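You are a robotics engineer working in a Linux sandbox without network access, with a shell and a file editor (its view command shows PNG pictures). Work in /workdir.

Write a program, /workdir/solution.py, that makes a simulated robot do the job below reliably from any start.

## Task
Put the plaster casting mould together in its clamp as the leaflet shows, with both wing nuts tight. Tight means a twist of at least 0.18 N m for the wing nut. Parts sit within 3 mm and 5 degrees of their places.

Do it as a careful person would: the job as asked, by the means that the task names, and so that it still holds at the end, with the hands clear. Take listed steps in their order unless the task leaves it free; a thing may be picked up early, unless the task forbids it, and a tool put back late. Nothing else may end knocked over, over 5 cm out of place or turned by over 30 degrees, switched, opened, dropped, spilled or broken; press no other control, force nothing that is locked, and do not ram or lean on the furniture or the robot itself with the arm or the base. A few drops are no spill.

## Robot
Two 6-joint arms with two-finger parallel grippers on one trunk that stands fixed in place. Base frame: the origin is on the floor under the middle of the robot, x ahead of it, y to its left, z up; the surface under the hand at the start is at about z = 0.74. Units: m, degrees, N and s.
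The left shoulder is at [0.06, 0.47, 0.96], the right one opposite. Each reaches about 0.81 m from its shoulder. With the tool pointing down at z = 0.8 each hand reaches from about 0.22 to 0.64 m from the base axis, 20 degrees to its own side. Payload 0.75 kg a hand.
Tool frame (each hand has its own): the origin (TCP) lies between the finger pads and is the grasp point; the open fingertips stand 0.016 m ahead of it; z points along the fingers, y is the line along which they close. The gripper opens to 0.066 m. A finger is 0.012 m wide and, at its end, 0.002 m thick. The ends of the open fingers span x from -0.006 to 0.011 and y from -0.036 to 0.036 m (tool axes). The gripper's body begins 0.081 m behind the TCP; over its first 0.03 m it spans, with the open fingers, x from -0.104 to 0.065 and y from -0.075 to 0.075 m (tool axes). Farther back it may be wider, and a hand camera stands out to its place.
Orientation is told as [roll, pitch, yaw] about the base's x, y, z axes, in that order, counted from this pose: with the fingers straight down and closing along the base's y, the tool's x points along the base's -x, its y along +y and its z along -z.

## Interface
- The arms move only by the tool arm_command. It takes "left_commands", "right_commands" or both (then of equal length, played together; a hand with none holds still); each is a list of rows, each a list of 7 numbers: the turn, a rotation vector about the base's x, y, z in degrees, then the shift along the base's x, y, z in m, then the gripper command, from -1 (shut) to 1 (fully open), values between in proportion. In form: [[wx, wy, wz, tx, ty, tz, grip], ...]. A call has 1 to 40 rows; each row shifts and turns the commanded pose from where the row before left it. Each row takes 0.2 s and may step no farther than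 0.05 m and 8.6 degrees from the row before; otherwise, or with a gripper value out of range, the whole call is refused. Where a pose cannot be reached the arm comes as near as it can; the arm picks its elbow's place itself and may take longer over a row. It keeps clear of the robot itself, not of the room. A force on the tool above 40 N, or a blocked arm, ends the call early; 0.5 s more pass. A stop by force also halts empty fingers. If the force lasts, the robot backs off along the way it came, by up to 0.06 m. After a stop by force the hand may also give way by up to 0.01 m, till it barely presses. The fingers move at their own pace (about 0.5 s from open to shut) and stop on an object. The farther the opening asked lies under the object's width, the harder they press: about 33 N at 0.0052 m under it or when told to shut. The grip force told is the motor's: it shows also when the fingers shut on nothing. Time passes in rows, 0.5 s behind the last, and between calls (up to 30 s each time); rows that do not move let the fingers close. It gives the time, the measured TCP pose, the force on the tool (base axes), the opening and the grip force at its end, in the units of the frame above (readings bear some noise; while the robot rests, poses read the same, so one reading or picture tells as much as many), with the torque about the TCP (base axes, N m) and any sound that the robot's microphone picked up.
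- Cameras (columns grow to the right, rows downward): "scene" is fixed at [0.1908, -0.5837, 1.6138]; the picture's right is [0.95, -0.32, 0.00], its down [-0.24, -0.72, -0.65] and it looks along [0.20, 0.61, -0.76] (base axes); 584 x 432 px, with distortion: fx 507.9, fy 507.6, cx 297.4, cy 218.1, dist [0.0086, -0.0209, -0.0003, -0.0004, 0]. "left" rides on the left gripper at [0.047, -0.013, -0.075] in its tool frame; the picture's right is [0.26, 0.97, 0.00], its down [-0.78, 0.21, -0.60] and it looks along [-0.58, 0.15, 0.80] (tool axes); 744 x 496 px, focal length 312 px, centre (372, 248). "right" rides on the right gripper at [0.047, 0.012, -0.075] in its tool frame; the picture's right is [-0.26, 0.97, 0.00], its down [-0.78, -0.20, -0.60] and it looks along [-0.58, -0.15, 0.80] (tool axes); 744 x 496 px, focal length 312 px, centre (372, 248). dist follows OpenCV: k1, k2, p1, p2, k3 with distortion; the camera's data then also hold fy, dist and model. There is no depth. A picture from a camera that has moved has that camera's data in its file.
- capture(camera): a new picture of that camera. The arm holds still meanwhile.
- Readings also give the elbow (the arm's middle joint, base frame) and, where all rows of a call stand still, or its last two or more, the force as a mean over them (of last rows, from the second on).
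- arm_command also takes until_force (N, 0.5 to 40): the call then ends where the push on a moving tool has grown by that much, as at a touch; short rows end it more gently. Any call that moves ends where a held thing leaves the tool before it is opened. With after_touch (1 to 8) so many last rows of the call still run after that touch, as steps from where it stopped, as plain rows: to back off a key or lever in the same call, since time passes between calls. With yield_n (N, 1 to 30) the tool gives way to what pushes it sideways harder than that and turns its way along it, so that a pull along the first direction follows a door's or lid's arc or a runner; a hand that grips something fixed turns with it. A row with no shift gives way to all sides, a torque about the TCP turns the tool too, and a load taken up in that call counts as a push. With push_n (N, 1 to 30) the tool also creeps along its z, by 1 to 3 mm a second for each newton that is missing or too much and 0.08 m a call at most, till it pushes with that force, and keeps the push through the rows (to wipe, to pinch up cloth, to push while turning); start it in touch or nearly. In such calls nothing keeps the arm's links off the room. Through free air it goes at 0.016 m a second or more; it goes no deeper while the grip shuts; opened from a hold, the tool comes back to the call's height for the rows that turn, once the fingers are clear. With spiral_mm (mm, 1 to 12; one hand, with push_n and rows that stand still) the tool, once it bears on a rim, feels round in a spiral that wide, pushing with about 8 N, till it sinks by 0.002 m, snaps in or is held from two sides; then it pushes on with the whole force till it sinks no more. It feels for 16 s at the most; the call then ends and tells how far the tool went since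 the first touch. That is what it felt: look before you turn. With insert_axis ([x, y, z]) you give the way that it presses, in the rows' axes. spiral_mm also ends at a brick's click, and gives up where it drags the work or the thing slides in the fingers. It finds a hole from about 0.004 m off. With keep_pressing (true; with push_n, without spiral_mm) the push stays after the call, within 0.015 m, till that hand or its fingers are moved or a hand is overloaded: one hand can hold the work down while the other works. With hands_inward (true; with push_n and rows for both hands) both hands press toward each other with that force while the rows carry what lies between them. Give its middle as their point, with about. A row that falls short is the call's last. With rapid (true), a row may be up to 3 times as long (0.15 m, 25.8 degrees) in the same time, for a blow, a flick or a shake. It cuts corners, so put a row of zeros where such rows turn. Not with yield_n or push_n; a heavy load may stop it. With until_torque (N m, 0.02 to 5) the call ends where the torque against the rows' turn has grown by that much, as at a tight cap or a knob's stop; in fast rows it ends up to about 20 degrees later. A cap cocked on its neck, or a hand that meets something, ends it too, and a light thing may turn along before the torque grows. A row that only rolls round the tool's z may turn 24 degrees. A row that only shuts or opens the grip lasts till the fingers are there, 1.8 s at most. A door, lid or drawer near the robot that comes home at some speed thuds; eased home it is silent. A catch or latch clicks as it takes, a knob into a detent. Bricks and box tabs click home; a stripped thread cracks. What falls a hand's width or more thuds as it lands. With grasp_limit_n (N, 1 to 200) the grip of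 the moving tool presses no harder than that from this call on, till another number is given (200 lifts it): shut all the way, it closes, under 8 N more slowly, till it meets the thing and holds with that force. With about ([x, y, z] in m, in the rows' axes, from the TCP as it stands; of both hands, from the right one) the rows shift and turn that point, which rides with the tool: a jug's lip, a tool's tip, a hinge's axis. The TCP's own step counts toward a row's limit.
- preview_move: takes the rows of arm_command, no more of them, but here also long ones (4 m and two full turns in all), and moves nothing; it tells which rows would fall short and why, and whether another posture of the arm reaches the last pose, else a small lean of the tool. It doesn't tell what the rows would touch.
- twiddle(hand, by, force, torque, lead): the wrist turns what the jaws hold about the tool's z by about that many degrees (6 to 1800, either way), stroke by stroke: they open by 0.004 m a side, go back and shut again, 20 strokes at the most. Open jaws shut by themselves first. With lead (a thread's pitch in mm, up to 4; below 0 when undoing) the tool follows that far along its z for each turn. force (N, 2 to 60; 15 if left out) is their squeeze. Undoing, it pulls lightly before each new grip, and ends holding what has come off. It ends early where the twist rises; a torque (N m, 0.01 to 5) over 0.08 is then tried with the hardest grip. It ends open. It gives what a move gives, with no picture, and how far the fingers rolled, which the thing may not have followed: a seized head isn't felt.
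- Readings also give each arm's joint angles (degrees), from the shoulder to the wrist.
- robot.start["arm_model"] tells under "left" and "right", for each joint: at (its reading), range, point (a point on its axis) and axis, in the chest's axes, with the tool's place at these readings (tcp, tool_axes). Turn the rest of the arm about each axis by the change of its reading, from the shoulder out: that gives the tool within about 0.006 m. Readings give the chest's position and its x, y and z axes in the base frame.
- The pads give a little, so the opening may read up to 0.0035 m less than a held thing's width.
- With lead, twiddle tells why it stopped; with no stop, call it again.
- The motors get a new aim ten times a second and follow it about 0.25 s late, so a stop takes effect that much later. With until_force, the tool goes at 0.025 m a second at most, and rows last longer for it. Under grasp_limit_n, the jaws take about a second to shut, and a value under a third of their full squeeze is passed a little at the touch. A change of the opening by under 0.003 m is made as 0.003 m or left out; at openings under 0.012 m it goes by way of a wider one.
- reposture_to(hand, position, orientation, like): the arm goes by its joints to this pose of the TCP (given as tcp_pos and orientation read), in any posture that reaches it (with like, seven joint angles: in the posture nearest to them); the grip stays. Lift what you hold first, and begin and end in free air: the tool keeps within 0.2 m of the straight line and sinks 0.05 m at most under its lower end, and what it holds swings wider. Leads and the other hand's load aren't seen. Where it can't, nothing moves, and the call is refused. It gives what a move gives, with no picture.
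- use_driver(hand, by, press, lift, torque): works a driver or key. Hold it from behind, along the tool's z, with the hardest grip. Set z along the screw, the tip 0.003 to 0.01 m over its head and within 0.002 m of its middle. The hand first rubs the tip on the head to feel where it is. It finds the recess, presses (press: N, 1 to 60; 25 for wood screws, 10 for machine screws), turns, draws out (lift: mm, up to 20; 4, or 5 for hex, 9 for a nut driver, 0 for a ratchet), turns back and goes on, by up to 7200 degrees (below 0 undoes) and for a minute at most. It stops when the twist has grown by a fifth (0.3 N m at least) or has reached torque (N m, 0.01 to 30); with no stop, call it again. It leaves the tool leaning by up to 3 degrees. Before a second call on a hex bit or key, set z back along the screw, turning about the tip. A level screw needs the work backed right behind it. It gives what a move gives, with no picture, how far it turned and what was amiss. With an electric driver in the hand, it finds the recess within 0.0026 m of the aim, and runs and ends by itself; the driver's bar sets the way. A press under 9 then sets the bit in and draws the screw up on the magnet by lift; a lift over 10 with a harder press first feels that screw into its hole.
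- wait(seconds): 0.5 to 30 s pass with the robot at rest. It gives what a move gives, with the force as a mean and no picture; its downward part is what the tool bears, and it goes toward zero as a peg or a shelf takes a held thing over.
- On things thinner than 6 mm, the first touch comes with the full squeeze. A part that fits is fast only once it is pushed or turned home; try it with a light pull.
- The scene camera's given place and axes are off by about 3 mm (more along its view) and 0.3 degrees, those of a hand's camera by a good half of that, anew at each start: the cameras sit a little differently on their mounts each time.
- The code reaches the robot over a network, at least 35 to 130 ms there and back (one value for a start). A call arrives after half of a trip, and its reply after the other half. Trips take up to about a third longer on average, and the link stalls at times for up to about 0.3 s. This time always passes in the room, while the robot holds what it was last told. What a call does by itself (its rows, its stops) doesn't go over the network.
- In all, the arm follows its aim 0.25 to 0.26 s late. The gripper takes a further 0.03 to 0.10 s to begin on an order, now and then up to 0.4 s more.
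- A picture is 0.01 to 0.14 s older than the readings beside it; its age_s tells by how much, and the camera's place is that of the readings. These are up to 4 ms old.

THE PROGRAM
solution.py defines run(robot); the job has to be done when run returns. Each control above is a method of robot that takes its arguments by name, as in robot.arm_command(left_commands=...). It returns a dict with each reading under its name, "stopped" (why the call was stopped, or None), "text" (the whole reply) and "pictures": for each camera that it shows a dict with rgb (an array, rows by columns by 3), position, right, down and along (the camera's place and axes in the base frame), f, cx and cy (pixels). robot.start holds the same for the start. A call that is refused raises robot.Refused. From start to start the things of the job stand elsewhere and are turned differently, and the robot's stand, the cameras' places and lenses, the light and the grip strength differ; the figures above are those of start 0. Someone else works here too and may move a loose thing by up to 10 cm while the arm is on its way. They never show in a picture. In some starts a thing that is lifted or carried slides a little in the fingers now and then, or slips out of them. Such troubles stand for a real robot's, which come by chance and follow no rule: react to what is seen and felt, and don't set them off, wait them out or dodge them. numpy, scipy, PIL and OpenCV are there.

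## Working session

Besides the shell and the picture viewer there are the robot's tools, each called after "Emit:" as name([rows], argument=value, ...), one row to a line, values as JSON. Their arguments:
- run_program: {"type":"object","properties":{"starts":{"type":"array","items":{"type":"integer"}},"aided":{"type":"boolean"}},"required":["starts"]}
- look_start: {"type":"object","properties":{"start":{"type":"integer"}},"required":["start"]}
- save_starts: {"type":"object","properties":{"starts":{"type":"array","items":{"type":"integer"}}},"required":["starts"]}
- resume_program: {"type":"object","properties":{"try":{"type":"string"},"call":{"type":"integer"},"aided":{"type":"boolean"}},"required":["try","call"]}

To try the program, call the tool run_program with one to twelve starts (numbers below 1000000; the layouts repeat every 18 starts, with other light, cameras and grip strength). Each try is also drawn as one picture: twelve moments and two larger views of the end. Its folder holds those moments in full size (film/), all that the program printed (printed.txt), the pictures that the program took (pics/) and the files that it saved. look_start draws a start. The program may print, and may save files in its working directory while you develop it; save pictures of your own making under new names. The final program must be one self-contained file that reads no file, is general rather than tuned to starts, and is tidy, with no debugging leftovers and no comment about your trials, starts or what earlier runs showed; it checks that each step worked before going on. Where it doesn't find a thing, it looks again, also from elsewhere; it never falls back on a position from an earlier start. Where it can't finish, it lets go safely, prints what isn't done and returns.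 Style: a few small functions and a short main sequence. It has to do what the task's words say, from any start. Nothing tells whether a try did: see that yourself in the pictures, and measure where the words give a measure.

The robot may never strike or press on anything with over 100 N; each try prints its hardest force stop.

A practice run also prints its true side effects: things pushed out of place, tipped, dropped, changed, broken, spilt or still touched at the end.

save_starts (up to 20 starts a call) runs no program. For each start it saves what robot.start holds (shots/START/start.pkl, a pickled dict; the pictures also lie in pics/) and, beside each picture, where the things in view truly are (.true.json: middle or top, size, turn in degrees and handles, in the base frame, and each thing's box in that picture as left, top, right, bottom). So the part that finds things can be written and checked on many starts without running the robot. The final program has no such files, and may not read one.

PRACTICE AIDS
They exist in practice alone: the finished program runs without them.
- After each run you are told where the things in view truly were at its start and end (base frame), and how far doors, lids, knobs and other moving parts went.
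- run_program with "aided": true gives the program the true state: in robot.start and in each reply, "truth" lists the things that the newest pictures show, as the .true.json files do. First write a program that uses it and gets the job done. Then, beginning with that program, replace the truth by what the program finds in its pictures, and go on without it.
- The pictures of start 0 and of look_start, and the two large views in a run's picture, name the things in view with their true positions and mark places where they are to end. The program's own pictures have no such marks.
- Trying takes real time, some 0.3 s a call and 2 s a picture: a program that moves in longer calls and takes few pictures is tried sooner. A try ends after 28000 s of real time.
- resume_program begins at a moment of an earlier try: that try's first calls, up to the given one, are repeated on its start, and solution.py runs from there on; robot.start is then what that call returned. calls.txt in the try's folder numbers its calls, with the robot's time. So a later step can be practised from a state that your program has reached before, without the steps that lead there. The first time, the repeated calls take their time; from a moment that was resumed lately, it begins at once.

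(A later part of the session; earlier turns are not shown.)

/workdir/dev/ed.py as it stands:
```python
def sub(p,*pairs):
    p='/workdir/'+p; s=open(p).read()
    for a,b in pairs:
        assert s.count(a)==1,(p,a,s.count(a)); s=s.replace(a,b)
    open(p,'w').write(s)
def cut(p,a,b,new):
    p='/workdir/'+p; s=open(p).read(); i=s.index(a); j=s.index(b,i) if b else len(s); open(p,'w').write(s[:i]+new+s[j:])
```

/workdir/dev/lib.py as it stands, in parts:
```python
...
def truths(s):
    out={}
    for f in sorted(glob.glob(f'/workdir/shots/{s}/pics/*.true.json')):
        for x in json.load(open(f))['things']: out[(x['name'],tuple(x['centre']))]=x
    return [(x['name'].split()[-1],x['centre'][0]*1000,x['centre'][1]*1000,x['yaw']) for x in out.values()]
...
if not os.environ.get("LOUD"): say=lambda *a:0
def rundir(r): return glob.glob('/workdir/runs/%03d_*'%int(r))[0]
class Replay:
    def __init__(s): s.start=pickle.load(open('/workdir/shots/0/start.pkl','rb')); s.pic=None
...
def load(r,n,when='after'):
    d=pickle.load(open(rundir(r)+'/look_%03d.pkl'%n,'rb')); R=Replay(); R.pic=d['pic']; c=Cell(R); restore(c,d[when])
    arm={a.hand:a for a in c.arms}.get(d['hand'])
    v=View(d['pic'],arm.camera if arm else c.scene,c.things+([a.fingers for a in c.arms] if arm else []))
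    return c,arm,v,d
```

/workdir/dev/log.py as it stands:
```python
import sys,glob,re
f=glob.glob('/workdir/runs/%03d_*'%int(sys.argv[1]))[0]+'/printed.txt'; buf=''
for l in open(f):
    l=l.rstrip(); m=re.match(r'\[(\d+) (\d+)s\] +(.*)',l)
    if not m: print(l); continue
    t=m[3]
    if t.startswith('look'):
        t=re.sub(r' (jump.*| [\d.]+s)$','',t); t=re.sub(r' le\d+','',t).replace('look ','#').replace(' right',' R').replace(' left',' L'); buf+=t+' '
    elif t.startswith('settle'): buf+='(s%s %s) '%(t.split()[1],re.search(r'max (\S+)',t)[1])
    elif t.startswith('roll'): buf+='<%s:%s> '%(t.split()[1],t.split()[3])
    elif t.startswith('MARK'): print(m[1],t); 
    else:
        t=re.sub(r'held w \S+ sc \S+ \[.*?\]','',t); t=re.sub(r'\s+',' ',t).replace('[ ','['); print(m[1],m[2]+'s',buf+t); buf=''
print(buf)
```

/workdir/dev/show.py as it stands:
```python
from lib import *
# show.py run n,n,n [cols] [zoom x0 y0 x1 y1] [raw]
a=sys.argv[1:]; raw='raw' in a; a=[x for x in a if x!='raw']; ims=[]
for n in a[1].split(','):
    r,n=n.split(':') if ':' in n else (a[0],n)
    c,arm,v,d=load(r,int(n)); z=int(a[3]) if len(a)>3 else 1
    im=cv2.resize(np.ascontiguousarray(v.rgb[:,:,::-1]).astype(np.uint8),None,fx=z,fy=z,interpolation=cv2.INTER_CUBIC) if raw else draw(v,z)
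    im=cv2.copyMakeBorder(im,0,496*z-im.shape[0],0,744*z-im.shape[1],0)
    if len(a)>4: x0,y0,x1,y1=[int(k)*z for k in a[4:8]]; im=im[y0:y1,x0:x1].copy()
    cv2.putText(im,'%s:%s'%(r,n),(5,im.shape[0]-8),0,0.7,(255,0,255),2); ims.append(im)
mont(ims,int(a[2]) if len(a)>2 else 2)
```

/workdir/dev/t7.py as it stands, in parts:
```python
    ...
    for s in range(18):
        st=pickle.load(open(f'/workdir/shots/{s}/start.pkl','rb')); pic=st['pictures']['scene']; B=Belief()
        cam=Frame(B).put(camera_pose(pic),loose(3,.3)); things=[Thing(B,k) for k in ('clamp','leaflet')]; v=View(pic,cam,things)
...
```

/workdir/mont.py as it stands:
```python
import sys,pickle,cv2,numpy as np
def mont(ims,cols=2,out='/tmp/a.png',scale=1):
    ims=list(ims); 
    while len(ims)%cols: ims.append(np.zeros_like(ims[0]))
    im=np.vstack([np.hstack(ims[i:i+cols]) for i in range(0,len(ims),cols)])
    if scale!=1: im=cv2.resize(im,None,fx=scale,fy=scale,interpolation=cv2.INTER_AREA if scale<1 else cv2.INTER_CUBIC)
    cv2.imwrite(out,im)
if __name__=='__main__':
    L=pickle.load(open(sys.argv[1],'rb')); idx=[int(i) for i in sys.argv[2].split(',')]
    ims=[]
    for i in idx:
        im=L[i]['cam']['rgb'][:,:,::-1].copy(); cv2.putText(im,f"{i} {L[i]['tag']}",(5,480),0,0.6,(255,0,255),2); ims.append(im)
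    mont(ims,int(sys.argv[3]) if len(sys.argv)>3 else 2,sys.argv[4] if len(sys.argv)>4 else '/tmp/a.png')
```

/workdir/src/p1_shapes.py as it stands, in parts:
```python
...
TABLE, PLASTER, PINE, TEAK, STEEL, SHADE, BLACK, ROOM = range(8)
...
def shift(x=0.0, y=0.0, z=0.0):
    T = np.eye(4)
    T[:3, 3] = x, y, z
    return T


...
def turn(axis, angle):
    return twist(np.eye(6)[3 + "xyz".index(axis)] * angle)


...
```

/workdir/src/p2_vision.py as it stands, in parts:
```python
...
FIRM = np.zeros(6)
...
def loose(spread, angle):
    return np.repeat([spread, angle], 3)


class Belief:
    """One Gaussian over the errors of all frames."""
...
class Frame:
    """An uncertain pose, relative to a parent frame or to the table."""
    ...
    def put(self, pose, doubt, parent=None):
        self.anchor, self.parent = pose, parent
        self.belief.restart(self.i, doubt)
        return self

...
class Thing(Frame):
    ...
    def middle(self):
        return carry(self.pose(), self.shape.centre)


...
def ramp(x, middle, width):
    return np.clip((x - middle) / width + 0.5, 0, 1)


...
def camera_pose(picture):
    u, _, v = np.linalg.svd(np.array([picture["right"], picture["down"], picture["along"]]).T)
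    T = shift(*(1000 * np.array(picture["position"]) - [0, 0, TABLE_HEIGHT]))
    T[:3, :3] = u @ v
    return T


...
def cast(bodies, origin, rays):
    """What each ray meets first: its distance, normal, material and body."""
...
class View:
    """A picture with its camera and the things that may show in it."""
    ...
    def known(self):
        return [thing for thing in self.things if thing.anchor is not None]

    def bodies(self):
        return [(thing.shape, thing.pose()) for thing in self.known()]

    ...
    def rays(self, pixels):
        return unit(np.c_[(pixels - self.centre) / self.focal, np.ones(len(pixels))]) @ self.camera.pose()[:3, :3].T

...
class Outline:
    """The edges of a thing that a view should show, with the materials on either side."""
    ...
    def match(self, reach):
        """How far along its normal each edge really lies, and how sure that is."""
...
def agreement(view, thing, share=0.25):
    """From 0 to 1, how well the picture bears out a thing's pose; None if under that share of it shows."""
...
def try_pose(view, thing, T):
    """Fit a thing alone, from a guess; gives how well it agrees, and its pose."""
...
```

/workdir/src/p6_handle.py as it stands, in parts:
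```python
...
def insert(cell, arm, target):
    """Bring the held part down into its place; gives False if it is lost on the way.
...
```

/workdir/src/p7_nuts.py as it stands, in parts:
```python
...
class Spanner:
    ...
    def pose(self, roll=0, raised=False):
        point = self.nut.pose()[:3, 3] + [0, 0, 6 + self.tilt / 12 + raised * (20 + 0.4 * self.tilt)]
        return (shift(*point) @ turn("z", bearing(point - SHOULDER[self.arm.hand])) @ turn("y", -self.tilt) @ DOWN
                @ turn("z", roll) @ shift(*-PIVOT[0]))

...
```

```bash
cd /workdir/dev; python - <<'EOF'
from ed import *
sub('dev/lib.py',("def rundir(r): return glob.glob('/workdir/runs/%03d_*'%int(r))[0]","""def rundir(r):
    r=str(r).split('.'); return glob.glob('/workdir/runs/%03d_start%s'%(int(r[0]),r[1] if len(r)>1 else '*'))[0]"""))
sub('dev/log.py',("f=glob.glob('/workdir/runs/%03d_*'%int(sys.argv[1]))[0]+'/printed.txt'","r=sys.argv[1].split('.'); f=glob.glob('/workdir/runs/%03d_start%s'%(int(r[0]),r[1] if len(r)>1 else '*'))[0]+'/printed.txt'"),
("t=re.sub(r' (jump.*| [\\d.]+s)$','',t);","t=re.sub(r' (jump.*| [\\d.]+s)$','',t); t=t if len(sys.argv)>2 or 'scene' in t else re.sub(r' [a-z][a-z](100|[7-9]\\d)','',t);"),
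("print(m[1],m[2]+'s',buf+t)","t=re.sub(r'stopped in row \\d+ |; the commanded pose.*|\\(the readings.*?\\)','',t); print(m[1],buf+t)"))
sub('dev/show.py',("c,arm,v,d=load(r,int(n))","c,arm,v,d=load(r,int(n))"))
EOF
python log.py 23.1 all | head -8 | cut -c1-700; python log.py 23.4 | cut -c1-250;  python show.py 23.1 1,9 2 2
```

```text
44 MARK surveyed
44 #1 scene cl82 fo88 co? ba86 si97 si96 si95 si93 nu81 nu? #2 L cl97 co? si100 nu? #3 L cl98 co? nu? #4 L cl93 co? si97 si83 nu57 nu94 #5 R cl93 co? si100 nu86 #6 R cl92 fo93 co? ba94 si100 nu83 #7 R cl95 co? ba?46 si100 nu93 #8 scene cl83 fo87 co? ba89 si97 si96 si95 si94 nu79 nu?47 #9 L co? ba86 nu? #10 R cl92 co? ba96 si87 si98 si97 si92 nu90 nu90 #11 R cl67 co? si95 si97 nu84 #12 R co? si100 nu96 #13 R co? si100 nu89 #14 L cl94 co? ba100 si99 si96 si99 nu92 nu90 #15 L cl95 co? si97 #16 L cl85 fo67 co? ba96 #17 L cl85 fo95 co? ba82 #18 L fo57 co? ba99 #19 L co? ba87 PLAN foot at [478.7 446. 14.5] left t35 s0 l0 w42 cost 2.4 seat margin 5 0.2s
46 #20 L fo?49 co? ba78 PICK False w 62.2
48 #21 scene cl83 fo86 co? ba87 si96 si96 si96 si94 nu82 nu?47 PLAN foot at [478.9 446.7 14.5] left t35 s0 l0 w42 cost 2.4 seat margin 5 0.1s
62 #22 L fo52 co? nu? (s1 1.5) #23 L fo60 co? nu? (s8 2.1) NOT HOLDING w 0.0
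62 PICK False w 0.0
64 #24 scene cl82 fo92 co? ba87 si97 si96 si96 si90 nu81 nu52 PLAN foot at [491.1 462.1 14.5] left t35 s0 l0 w42 cost 2.4 seat margin 5 0.1s
74 #25 L fo57 co? ba59 (s1 2.0) #26 L fo58 co? ba?38 (s4 1.5) NOT HOLDING w 0.0
18 MARK surveyed
NO CLEAR WAY left [28, np.float64(6.276944011975843)] [8, 8, 8, 8, 8, 8, 8, 8, 8, 8, 8, 8, 8, 8, 8, 8, 8, 8, 8, 8, 8, 8, 8, 8, 8, 8, 10, 12, 5, -2, -1, 2]
29 #1 scene cl84 fo79 co100 ba92 si100 si97 si92 si88 nu? nu? #2 L #3 L #4 L #5 R #6 R #7 R nu65 #8 L nu68 (s2 1.5) #9 L nu60 (s3 1.0) NOT HOLDING w 2.7
29 PICK False w 2.7
29 PLAN foot at [352.7 372.7 14.5] left t5 s0 l0 w42 cost 0.4 seat margin 5 0.2s
37 #10 L nu59 (s1 1.8) #11 L (s1 0.4) #12 L  err [1. 2. -0.9]
37 PICK True w 41.5 in hand [0.4 -0. 0. -0.1 -0.2 -0.2] score 0.93600374
37 PLACE foot foot [0. 0. 18. 0. 0. 0.] cost 0.0
41 #13 L #14 R nu?42  off [-2.1 0.7 18.4] rot [0.8 0.6 -0.2] err [2.3 3.2 -0.1]
44 (s1 1.6) #15 L nu69 #16 R nu?44  off [0.4 1. 13.9] rot [0.2 -0.2 0.1] err [1.8 3.7 0.4]
52 (s5 1.0) #17 L #18 R ba62 nu?49  off [-0.7 0.3 0.4] rot [0.2 0.2 -0.3] err [2.1 4.1 -0.1]
55 #19 L nu63 #20 R ba60 nu?47  off [0.5 -0.5 -0.2] rot [0.1 -0.3 -0.1] err [2.4 4.2 -0.7]
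59 #21 L #22 R ba57 nu52 PLACED foot off [0.1 -1.5 -0. 0. 0. -0.1] score 0.9605263
59 MARK placed
59 PLAN side at [490.6 27.8 35. ] left t-15 s0 l0 w15 cost 0.6 seat margin 5 0.5s
68 #23 L cl68 ba57 (s1 1.3) #24 L cl59 (s1 0.8) #25 L cl56  err [4.4 3.1 0.5]
68 PICK True w 15.8 in hand [1.1 0.2 0.9 -0.3 0.5 0.1] score 0.8711681
68 PLACE side back side [0. 0. 14. 0. 0. -90.] cost 0.0
72 #26 L si65 #27 R co63 ba?44 nu65  off [14.4 0.5 28. ] rot [0.4 -1.2 0.1] err [1.7 4.3 -0. ]
75 (s1 1.7) #28 L si66 nu54 #29 R co65 ba?42 si66 nu65  off [4.8 1.3 12.8] rot [0.5 0.3 0.2] err [2.6 4. 1.8]
79 (s1 2.0) #30 L si62 nu?48 #31 R co65 ba55 si51 nu69 nu?  off [3.7 -1.2 6.3] rot [0.5 -1.2 0.1] err [1.7 4.4 0.3]
82 #32 L si60 nu52 #33 R co62 ba51 si40  off [4.4 -1.3 4.2] rot [0.4 -2.7 -3.9] err [3.5 3.5 0.2]
85 #34 L si65 nu63 #35 R co61 ba50 si40 nu68  off [-4.3 -2.5 12.2] rot [-2.1 2.1 -2. ] err [0.4 2. -0.8]
88 (s1 2.0) #36 L si65 nu62 #37 R co57 ba?49 si54 nu63  off [6.1 1.3 16.8] rot [3. -2.5 1.4] err [1. 3.8 0.7]
93 (s2 0.7) #38 L si64 nu68 #39 R co68 ba?49 si42 nu64  off [4.3 -3.8 5.7] rot [-1.2 -1. -1.6] err [2. 3.2 -0.4]
96 #40 L si65 nu57 #41 R co68 ba?50 si49 nu66  off [-8.4 -5.5 1.5] rot [-4.7 6.2 -4.4] err [-1.1 1.6 0.2]
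99 #42 L si62 #43 R ba?43 si54 nu66  off [-5.7 -3.7 0.7] rot [-1. 1.7 0.1] err [0.4 2.8 -1.3]
103 #44 L nu51 #45 R co67 ba?49 nu69 PLACED side off [-0.3 0. 0. -0. 0. 0.4] score 0.839282
103 MARK placed
103 PLAN side at [399.5 224.2 35. ] left t15 s0 l0 w15 cost 1.7 seat margin 5 0.4s
113 #46 L ba? (s1 2.2) #47 L ba? (s2 1.4) #48 L ba?  err [2.2 2.6 0. ]
113 PICK True w 16.0 in hand [-0.8 0.3 0.2 -0.5 -0.1 -0. ] score 0.8126602
113 PLACE side left side [0. 0. 14. 0. 0. 0.] cost 0.0
NO CLEAR WAY left [np.float64(7.197127743119696), np.float64(4.641785208353604)] [19, 17, 14, 11, 8, 8, 8, 8, 8, 8, 8, 8, 8, 8, 8, 8, 8, 8, 8, 8, 8, 8, 8, 8, 8, 8, 8, 8, 8, 8, 8, 8, 8, 8, 8, 8, 8, 11, 10, 11, -4, -1, 2]
118 #49 L #50 R fo54  off [4.3 12.1 22.3] rot [0.6 -0.1 0. ] err [1.5 4.2 1.3]
124 (s4 1.2) #51 L #52 R  off [0.9 4.6 14.6] rot [0.6 -0. -0.3] err [1. 3.7 -0.4]
128 (s1 1.1) #53 L #54 R  off [-0.5 1.1 3.4] rot [0.7 -0. 0.2] err [0.7 4. 0.4]
131 #55 L #56 R  off [0.9 0.9 0.2] rot [0.6 -0.1 0.4] err [1.2 3.7 0.2]
135 #57 L #58 R PLACED side off [0.3 -0.8 0. -0. 0. 0.4] score 0.7607924
135 MARK placed
135 PLAN side at [389.3 -87.8 35. ] right t5 s0 l0 w15 cost 2.9 SPOT margin 5 2.2s
144 #59 R fo63 (s1 0.5) #60 R fo56 nu63 (s1 0.4) #61 R  err [2.1 1.9 0.4]
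144 PICK True w 16.3 in hand [0. -0.5 -0.4 0.4 -0.2 0.2] score 0.85999817
144 PLACE side spot [375. 30.1 0. 0. 0. 180. ] cost 2.7
146 #62 R  off [1.5 1.8 25.1] rot [0.6 -0.8 0.1] err [1. 2.5 0.1]
150 (s3 1.7) #63 R  off [-0.7 1.3 10.5] rot [0.1 -0.2 0. ] err [1.2 2.2 -0.5]
156 (s2 1.3) #64 R PLACED side off [-2. -0.1 -0. 0. -0. -0.4] score 1.0
156 MARK placed
156 PLAN side at [376.7 0.1 35. ] left t0 s0 l0 w15 cost 0.2 seat margin 5 0.1s
168 #65 L (s3 1.5) #66 L (s2 0.4) #67 L nu68  err [2.6 1.7 -0.2]
168 PICK True w 16.3 in hand [-0. -0.5 -0.5 0.1 -0.2 0.1] score 0.95647806
168 PLACE side right side [0. 0. 14. 0. 0. 180.] cost 0.0
NO CLEAR WAY left [np.float64(12.161427186522197), np.float64(4.999999999999986)] [15, 12, 9, 8, 8, 8, 8, 8, 8, 8, 8, 8, 8, 8, 8, 8, 8, 8, 8, 8, 8, 8, 10, 9, 11, -4, -1, 2]
172 #68 L si69 #69 R nu62  off [5.4 -11.2 30.2] rot [-0.6 -0.7 0. ] err [2. 4.1 0.2]
176 (s2 1.7) #70 L fo57 #71 R nu61  off [1.5 -6.3 17.4] rot [-0.5 -0.1 0.1] err [1.2 3.6 0.4]
181 (s2 0.3) #72 L fo63 si68 #73 R nu62  off [-0.4 -4. 6.2] rot [-1. -0.2 -0.1] err [1.2 4.1 0.2]
184 #74 L fo65 si68 #75 R nu58  off [-1.5 -3.8 6.1] rot [-1.7 0.5 -0. ] err [0.6 3.8 0.1]
187 #76 L fo50 #77 R si59 nu60  off [-1.5 0.8 7.7] rot [-1.5 -0.2 0.4] err [1.2 4.1 0.7]
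190 (s1 2.3) #78 L fo49 si60 #79 R nu61  off [1.3 -3.4 18.7] rot [-0.2 -0.3 0.1] err [0.8 4.1 0.7]
194 (s1 1.9) #80 L fo57 si60 #81 R nu56  off [1.4 -3.4 6.3] rot [-0.5 -0.1 0. ] err [1. 4.1 0.3]
197 #82 L fo56 si64 #83 R nu57  off [1.3 -3.5 6.1] rot [-1.4 -0. 0. ] err [0.9 3.7 0.1]
200 #84 L fo56 #85 R nu56  off [-1.3 1.1 12. ] rot [-0.8 0.6 0. ] err [0.9 3.8 0. ]
204 (s2 1.9) #86 L #87 R nu57  off [-0. -7.2 13.5] rot [-0.4 -0.2 -0.3] err [0.6 3.5 0.5]
209 (s2 1.6) #88 L fo56 si55 #89 R nu59  off [-0.3 0.8 0.3] rot [-0.2 0.3 0.2] err [0.7 3.5 0.3]
212 #90 L fo56 si66 #91 R co67 nu56  off [-1.4 0.3 0.1] rot [-0.2 1.3 0.2] err [0.3 3.1 0.1]
216 #92 L fo52 #93 R nu60 PLACED side off [0.2 -0.3 0. 0. -0. -0.5] score 0.9307405
216 MARK placed
216 PLAN side at [571.4 -99.3 35. ] right t-20 s0 l0 w15 cost 3.6 SPOT margin 5 0.9s
227 #94 R (s2 0.8) #95 R (s2 0.8) #96 R  err [1.4 4.5 0.2]
227 PICK True w 16.0 in hand [0.7 -0.4 -0.2 -0.1 0.4 -0.3] score 0.9194531
227 PLACE side spot [375. 80.1 0. 0. 0. 180. ] cost 2.8
229 #97 R si45  off [-1.3 8.1 28.6] rot [1.3 0.2 0.1] err [1.8 2.3 0.6]
231 (s1 2.1) #98 R fo69  off [-2.2 -0.6 8.7] rot [-0. 0. 0.1] err [1.8 2.4 1.7]
237 (s2 1.5) #99 R PLACED side off [-2.9 -2.3 -0. -0. 0. 0.1] score 1.0
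237 MARK placed
237 PLAN side at [377.9 52.3 35. ] left t5 s0 l0 w15 cost 0.3 seat margin 5 0.1s
246 #100 L cl45 (s1 0.9) #101 L (s1 1.4) #102 L  err [3. 1.8 0.8]
246 PICK True w 16.0 in hand [0.5 -0.5 -0.7 0.4 0.3 0.6] score 0.90923184
246 PLACE side front side [0. 0. 14. 0. 0. 90.] cost 0.0
NO CLEAR WAY left [np.float64(15.118902201360562), np.float64(5.920637850549835)] [12, 9, 8, 8, 8, 8, 8, 8, 8, 8, 8, 8, 8, 8, 8, 8, 8, 8, 8, 8, 8, 8, 8, 8, 8, 8, 8, 8, 8, 8, 8, 10, 12, 10, -3, -1, 2]
250 #103 L si64 si66 #104 R nu63  off [-9.4 -1.4 28.7] rot [-0.2 -0.1 -0. ] err [1.2 3.1 -0.3]
253 (s1 1.2) #105 L si63 si64 #106 R nu64  off [-6.4 -2. 16.3] rot [-0.4 -0. -0.1] err [0.2 2.6 0.3]
257 (s1 1.8) #107 L si57 si68 #108 R nu65  off [1.4 0.1 -0.1] rot [-0.1 0.5 0.1] err [0.3 3.4 -0.1]
260 #109 L fo67 si56 si62 #110 R nu63  off [1.8 -0.2 -0.2] rot [-0.1 0.1 0.1] err [0.5 3. -0.2]
264 #111 L fo66 si47 si54 si55 #112 R nu57 PLACED side off [-0.7 -0.7 0. -0. 0. 0.2] score 0.8380651
264 MARK placed
264 PLAN collar at [387.9 629.6 11. ] left t5 s0 l0 w24 cost 0.4 seat margin 5 0.1s
273 #113 L (s1 1.5) #114 L (s1 1.3) #115 L  err [-5. 3.3 0.3]
273 PICK True w 24.8 in hand [1.5 0.7 1.3 2. -0.1 1.8] score 0.8329773
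273 PLACE collar collar [0. 0. 78. -0. -0. -90.] cost 0.0
277 #116 L fo48 si24 #117 R si42 si43  off [-0.2 -2.6 21.4] rot [-0.1 0.5 -0.2] err [0.3 3.5 0.4]
281 (s2 1.2) #118 L fo39 #119 R co63 si38  off [-0.1 -1.2 15.1] rot [0.5 -0. -0.2] err [-0.6 4.5 0.1]
289 (s5 1.4) #120 L fo42 #121 R co56  off [2. -0.2 3.6] rot [0.3 -0.1 -0.2] err [0.4 3.4 0.6]
292 #122 L fo44 #123 R  off [0.7 0.1 0.4] rot [0.3 -0.2 0.1] err [1. 3.6 0.4]
295 #124 L fo46 #125 R  off [0.7 -0. 0.2] rot [0.3 -0. 0.1] err [0.2 3.5 0.2]
299 #126 L #127 R PLACED collar off [0.2 0.7 -0. -0. 0. 89.9] score 0.7124932
299 MARK placed
299 PLAN bar at [681.8 361.6 6. ] left t0 s0 l5 w10 cost 7.9 seat margin 5 1.2s
309 #128 L cl56 (s1 1.4) #129 L ba68 (s2 1.3) #130 L ba46 nu67  err [-0. 4.6 -1.9]
309 PICK True w 9.0 in hand [-1.4 0.5 -2.2 -0.4 0.2 0. ] score 0.4604868
Stopped: there is no place to put the bar. Not done: bar, left wing nut, right wing nut, tightening.
While withdrawing, there is no place to put the bar.
310 MARK end
310 real 740 cpu 134
```

View /tmp/a.png

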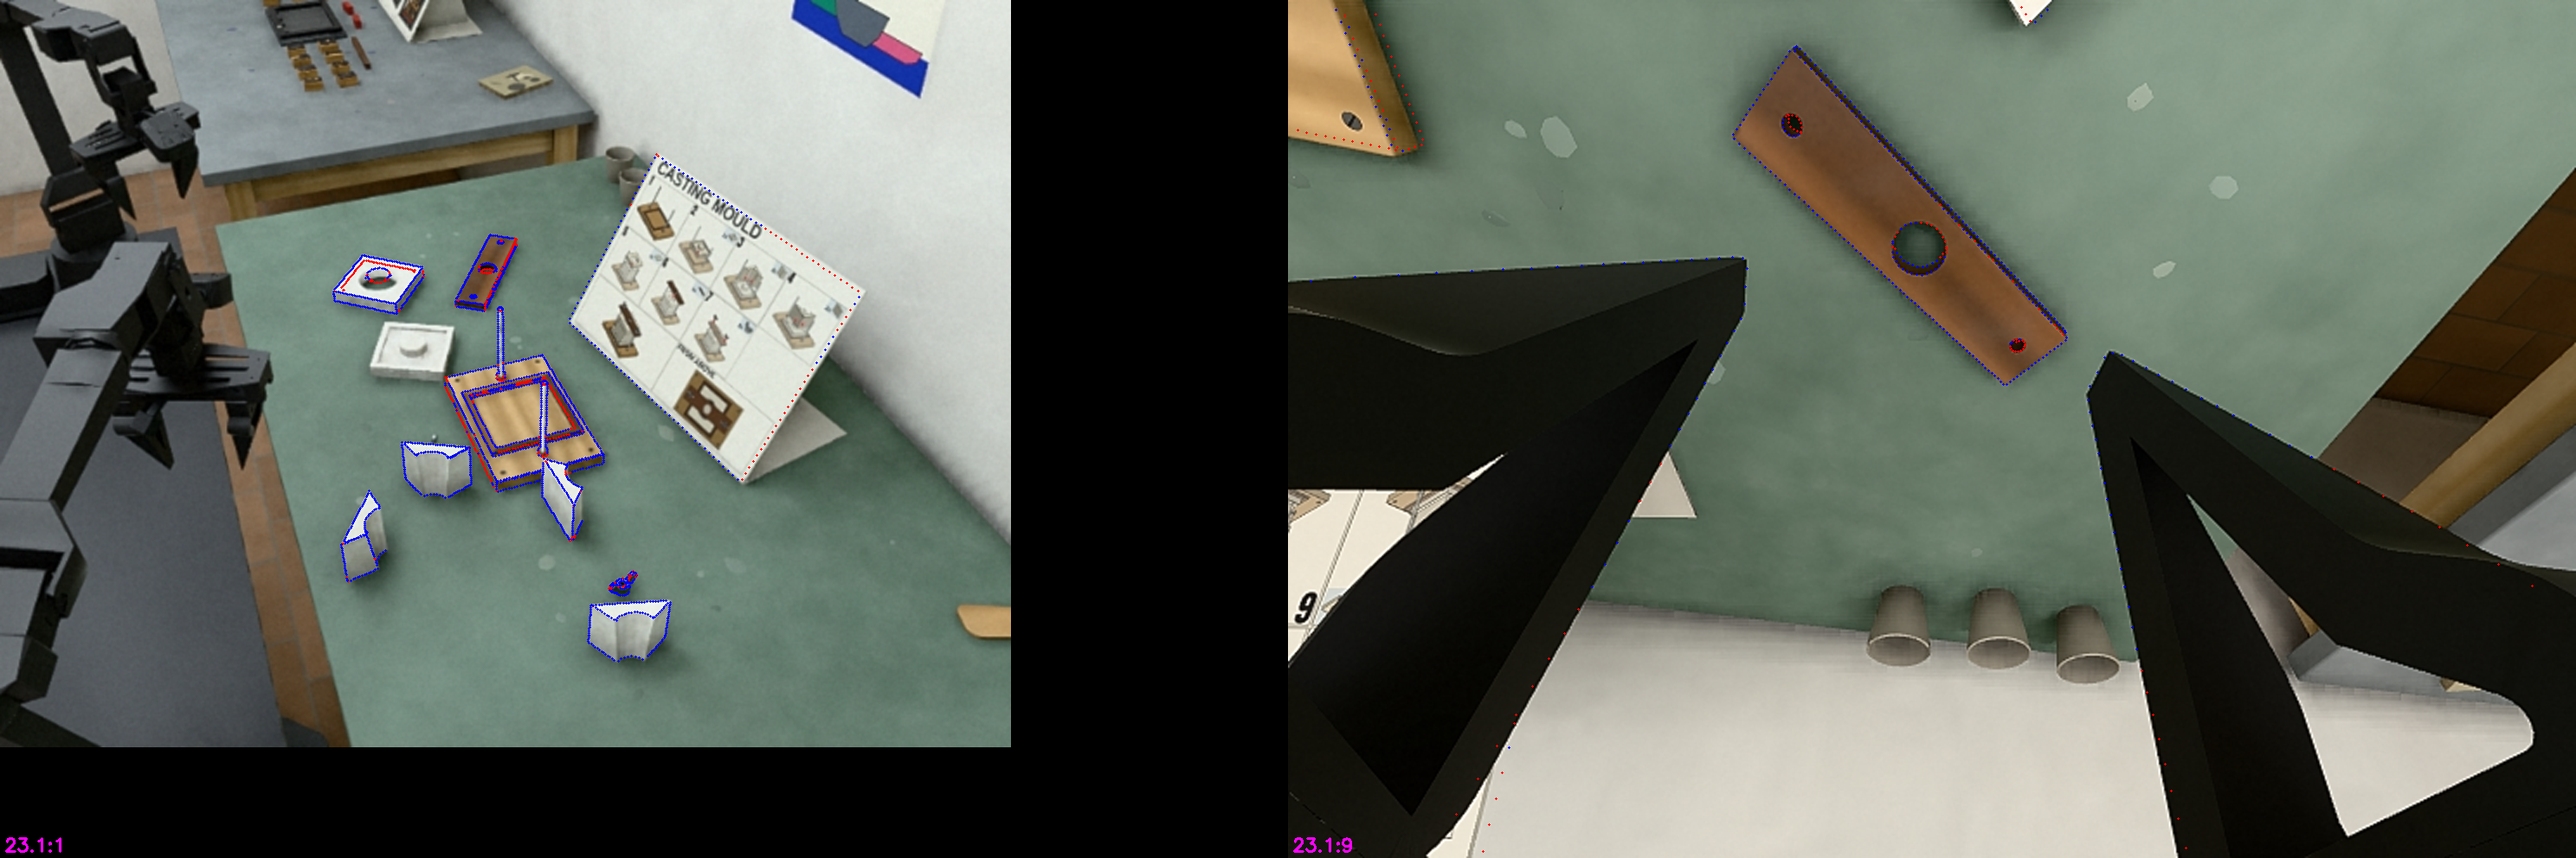

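```bash
cd /workdir/dev; cat > /tmp/d.py <<'EOF'
import sys; sys.path.insert(0,'/workdir/dev')
from t7 import *
def stats(view,thing):
    o=Outline(view,thing); off,sure=o.match(1.5); ok=ramp(sure,.15,.2)*(np.abs(off)<1.2)
    pixels = np.random.default_rng(0).uniform(o.pixels.min(0), o.pixels.max(0), (800, 2))
    _, _, exp, who = cast(view.bodies(), view.camera.pose()[:3, 3], view.rays(pixels)); ins=who==view.known().index(thing)
    s=view.stuff[view.at(pixels)]
    r=view.rays(pixels); e=view.camera.pose()[:3,3]; P=e+r*((thing.shape.centre[2]-e[2])/r[:,2])[:,None]; mid=norm(P-thing.middle(),axis=1)<30
    return 'c%2.0f i%2.0f t%2.0f np%2.0f h%2.0f'%(100*agreement(view,thing),100*ok[~o.contour].mean(),100*s[ins,TABLE].mean(),100*(1-s[ins,PLASTER]).mean(),100*s[mid&(exp==TABLE),PLASTER].sum()/ins.sum())
for s in range(18):
    st=pickle.load(open(f'/workdir/shots/{s}/start.pkl','rb')); pic=st['pictures']['scene']; out=[]
    for kind in ('foot','collar'):
        B=Belief(); cam=Frame(B).put(camera_pose(pic),loose(3,.3)); t=Thing(B,kind); v=View(pic,cam,[t])
        for at in ('foot','collar'):
            tr=[x for x in truths(s) if x[0]==at]
            try:
                sc,T=try_pose(v,t,shift(*tr[0][1:3])@turn('z',tr[0][3])); t.put(T,FIRM); out.append(kind[0]+'@'+at[0]+' '+stats(v,t)); t.anchor=None
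            except Exception as e: out.append('-')
    print(s,' | '.join(out))
EOF
python /tmp/d.py 2>&1 | grep -v Warn
```

```text
0 f@f c34 i34 t 0 np23 h 0 | f@c c50 i13 t 8 np20 h 0 | c@f c24 i15 t 0 np25 h15 | c@c c60 i31 t 0 np14 h 6
1 f@f c76 i85 t 1 np 1 h 0 | f@c c88 i47 t 7 np 8 h 0 | c@f c59 i50 t 2 np 3 h14 | c@c c95 i89 t 1 np 1 h 4
2 f@f c100 i97 t 0 np 0 h 0 | f@c c61 i14 t18 np18 h 0 | c@f c73 i54 t 2 np 2 h22 | c@c c100 i64 t 0 np 0 h 2
3 f@f c81 i97 t 0 np 0 h 0 | f@c c64 i25 t17 np17 h 0 | c@f c52 i61 t 0 np 0 h22 | c@c c100 i58 t 0 np 0 h 4
4 f@f c78 i92 t 0 np 0 h 0 | f@c c68 i13 t15 np15 h 0 | c@f c58 i65 t 1 np 1 h19 | c@c c100 i57 t 0 np 0 h 4
5 f@f c58 i99 t 0 np 0 h 0 | f@c c61 i26 t17 np17 h 0 | c@f c40 i71 t 2 np 2 h21 | c@c c100 i60 t 0 np 0 h 4
6 f@f c99 i99 t 0 np 0 h 0 | f@c c33 i29 t17 np17 h 0 | c@f c72 i49 t 1 np 1 h22 | c@c c65 i80 t 0 np 0 h 4
7 f@f c99 i94 t 0 np 0 h 0 | f@c c45 i21 t17 np17 h 0 | c@f c56 i57 t 1 np 1 h23 | c@c c72 i64 t 0 np 0 h 3
8 f@f c92 i97 t 1 np 1 h 0 | f@c c84 i39 t 3 np31 h 0 | c@f c68 i74 t 2 np 3 h15 | c@c c77 i67 t 1 np27 h 2
9 f@f c93 i98 t 0 np 0 h 0 | f@c c58 i27 t19 np19 h 0 | c@f c67 i51 t 1 np 1 h22 | c@c c77 i72 t 0 np 0 h 2
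10 f@f c100 i97 t 1 np 1 h 0 | f@c c10 i33 t17 np20 h 0 | c@f c70 i46 t 2 np 3 h12 | c@c c93 i97 t 1 np 2 h 2
11 f@f c99 i94 t 0 np 0 h 0 | f@c c62 i22 t15 np16 h 0 | c@f c69 i61 t 2 np 2 h16 | c@c c89 i70 t 0 np 0 h 3
12 f@f c90 i87 t 1 np 2 h 0 | f@c c64 i16 t 4 np58 h 0 | c@f c62 i44 t 2 np 3 h13 | c@c c52 i31 t 1 np52 h 0
13 f@f c50 i38 t 0 np49 h 0 | f@c c88 i40 t 8 np 9 h 0 | c@f c37 i18 t 1 np45 h 4 | c@c c98 i82 t 1 np 1 h 3
14 f@f c40 i62 t 6 np 6 h 0 | f@c c66 i24 t15 np15 h 0 | c@f c64 i63 t 4 np 4 h17 | c@c c100 i76 t 0 np 0 h 1
15 f@f c49 i49 t 0 np 7 h 0 | f@c c89 i56 t 6 np 7 h 0 | c@f c33 i 7 t 0 np 8 h17 | c@c c93 i85 t 1 np 1 h 5
16 f@f c100 i97 t 0 np 0 h 0 | f@c c65 i13 t16 np17 h 0 | c@f c73 i64 t 2 np 2 h20 | c@c c100 i66 t 0 np 0 h 3
17 f@f c100 i88 t 0 np 0 h 0 | f@c c51 i21 t16 np17 h 0 | c@f c69 i40 t 2 np 3 h21 | c@c c82 i76 t 0 np 1 h 4
```

```bash
cd /workdir; ls; wc -l src/*.py; cat build.py; ls dev runs
```

```text
base.py
build.py
dev
mont.py
old
pics
runs
shots
solution.py
src
start0
survey.py
topview.py
  209 src/p1_shapes.py
  398 src/p2_vision.py
  184 src/p3_arm.py
  160 src/p4_cell.py
  155 src/p5_plan.py
  197 src/p6_handle.py
   94 src/p7_nuts.py
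   26 src/p8_main.py
 1423 total
import sys,glob
parts=[open(f).read() for f in sorted(glob.glob('/workdir/src/p*.py'))]
if len(sys.argv)>1: parts+=[open('/workdir/dev/tail.py').read()]+[open('/workdir/dev/'+a).read() for a in sys.argv[1:]]
src=''.join(parts); compile(src,'solution.py','exec'); open('/workdir/solution.py','w').write(src); print(src.count('\n'),'lines')
dev:
bundle.py
cmp.py
e1.py
e10.py
e2.py
e3.py
e4.py
e5.py
e6.py
e7.py
e8.py
e9.py
ed.py
full.py
lib.py
log.py
relook.py
show.py
t1.py
t10.py
t2.py
t3.py
t4.py
t5.py
t6.py
t7.py
t8.py
t9.py
tail.py
tr.py

runs:
002_start1
003_start0
004_start0
005_start0
006_start0
007_start0
009_start0
010_start18
011_start0
012_start0
013_start0
014_start0
015_start0
016_start0
017_start0
018_start0
019_start0
020_start0
021_start0
022_start0
023_start1
023_start4
023_start9
```

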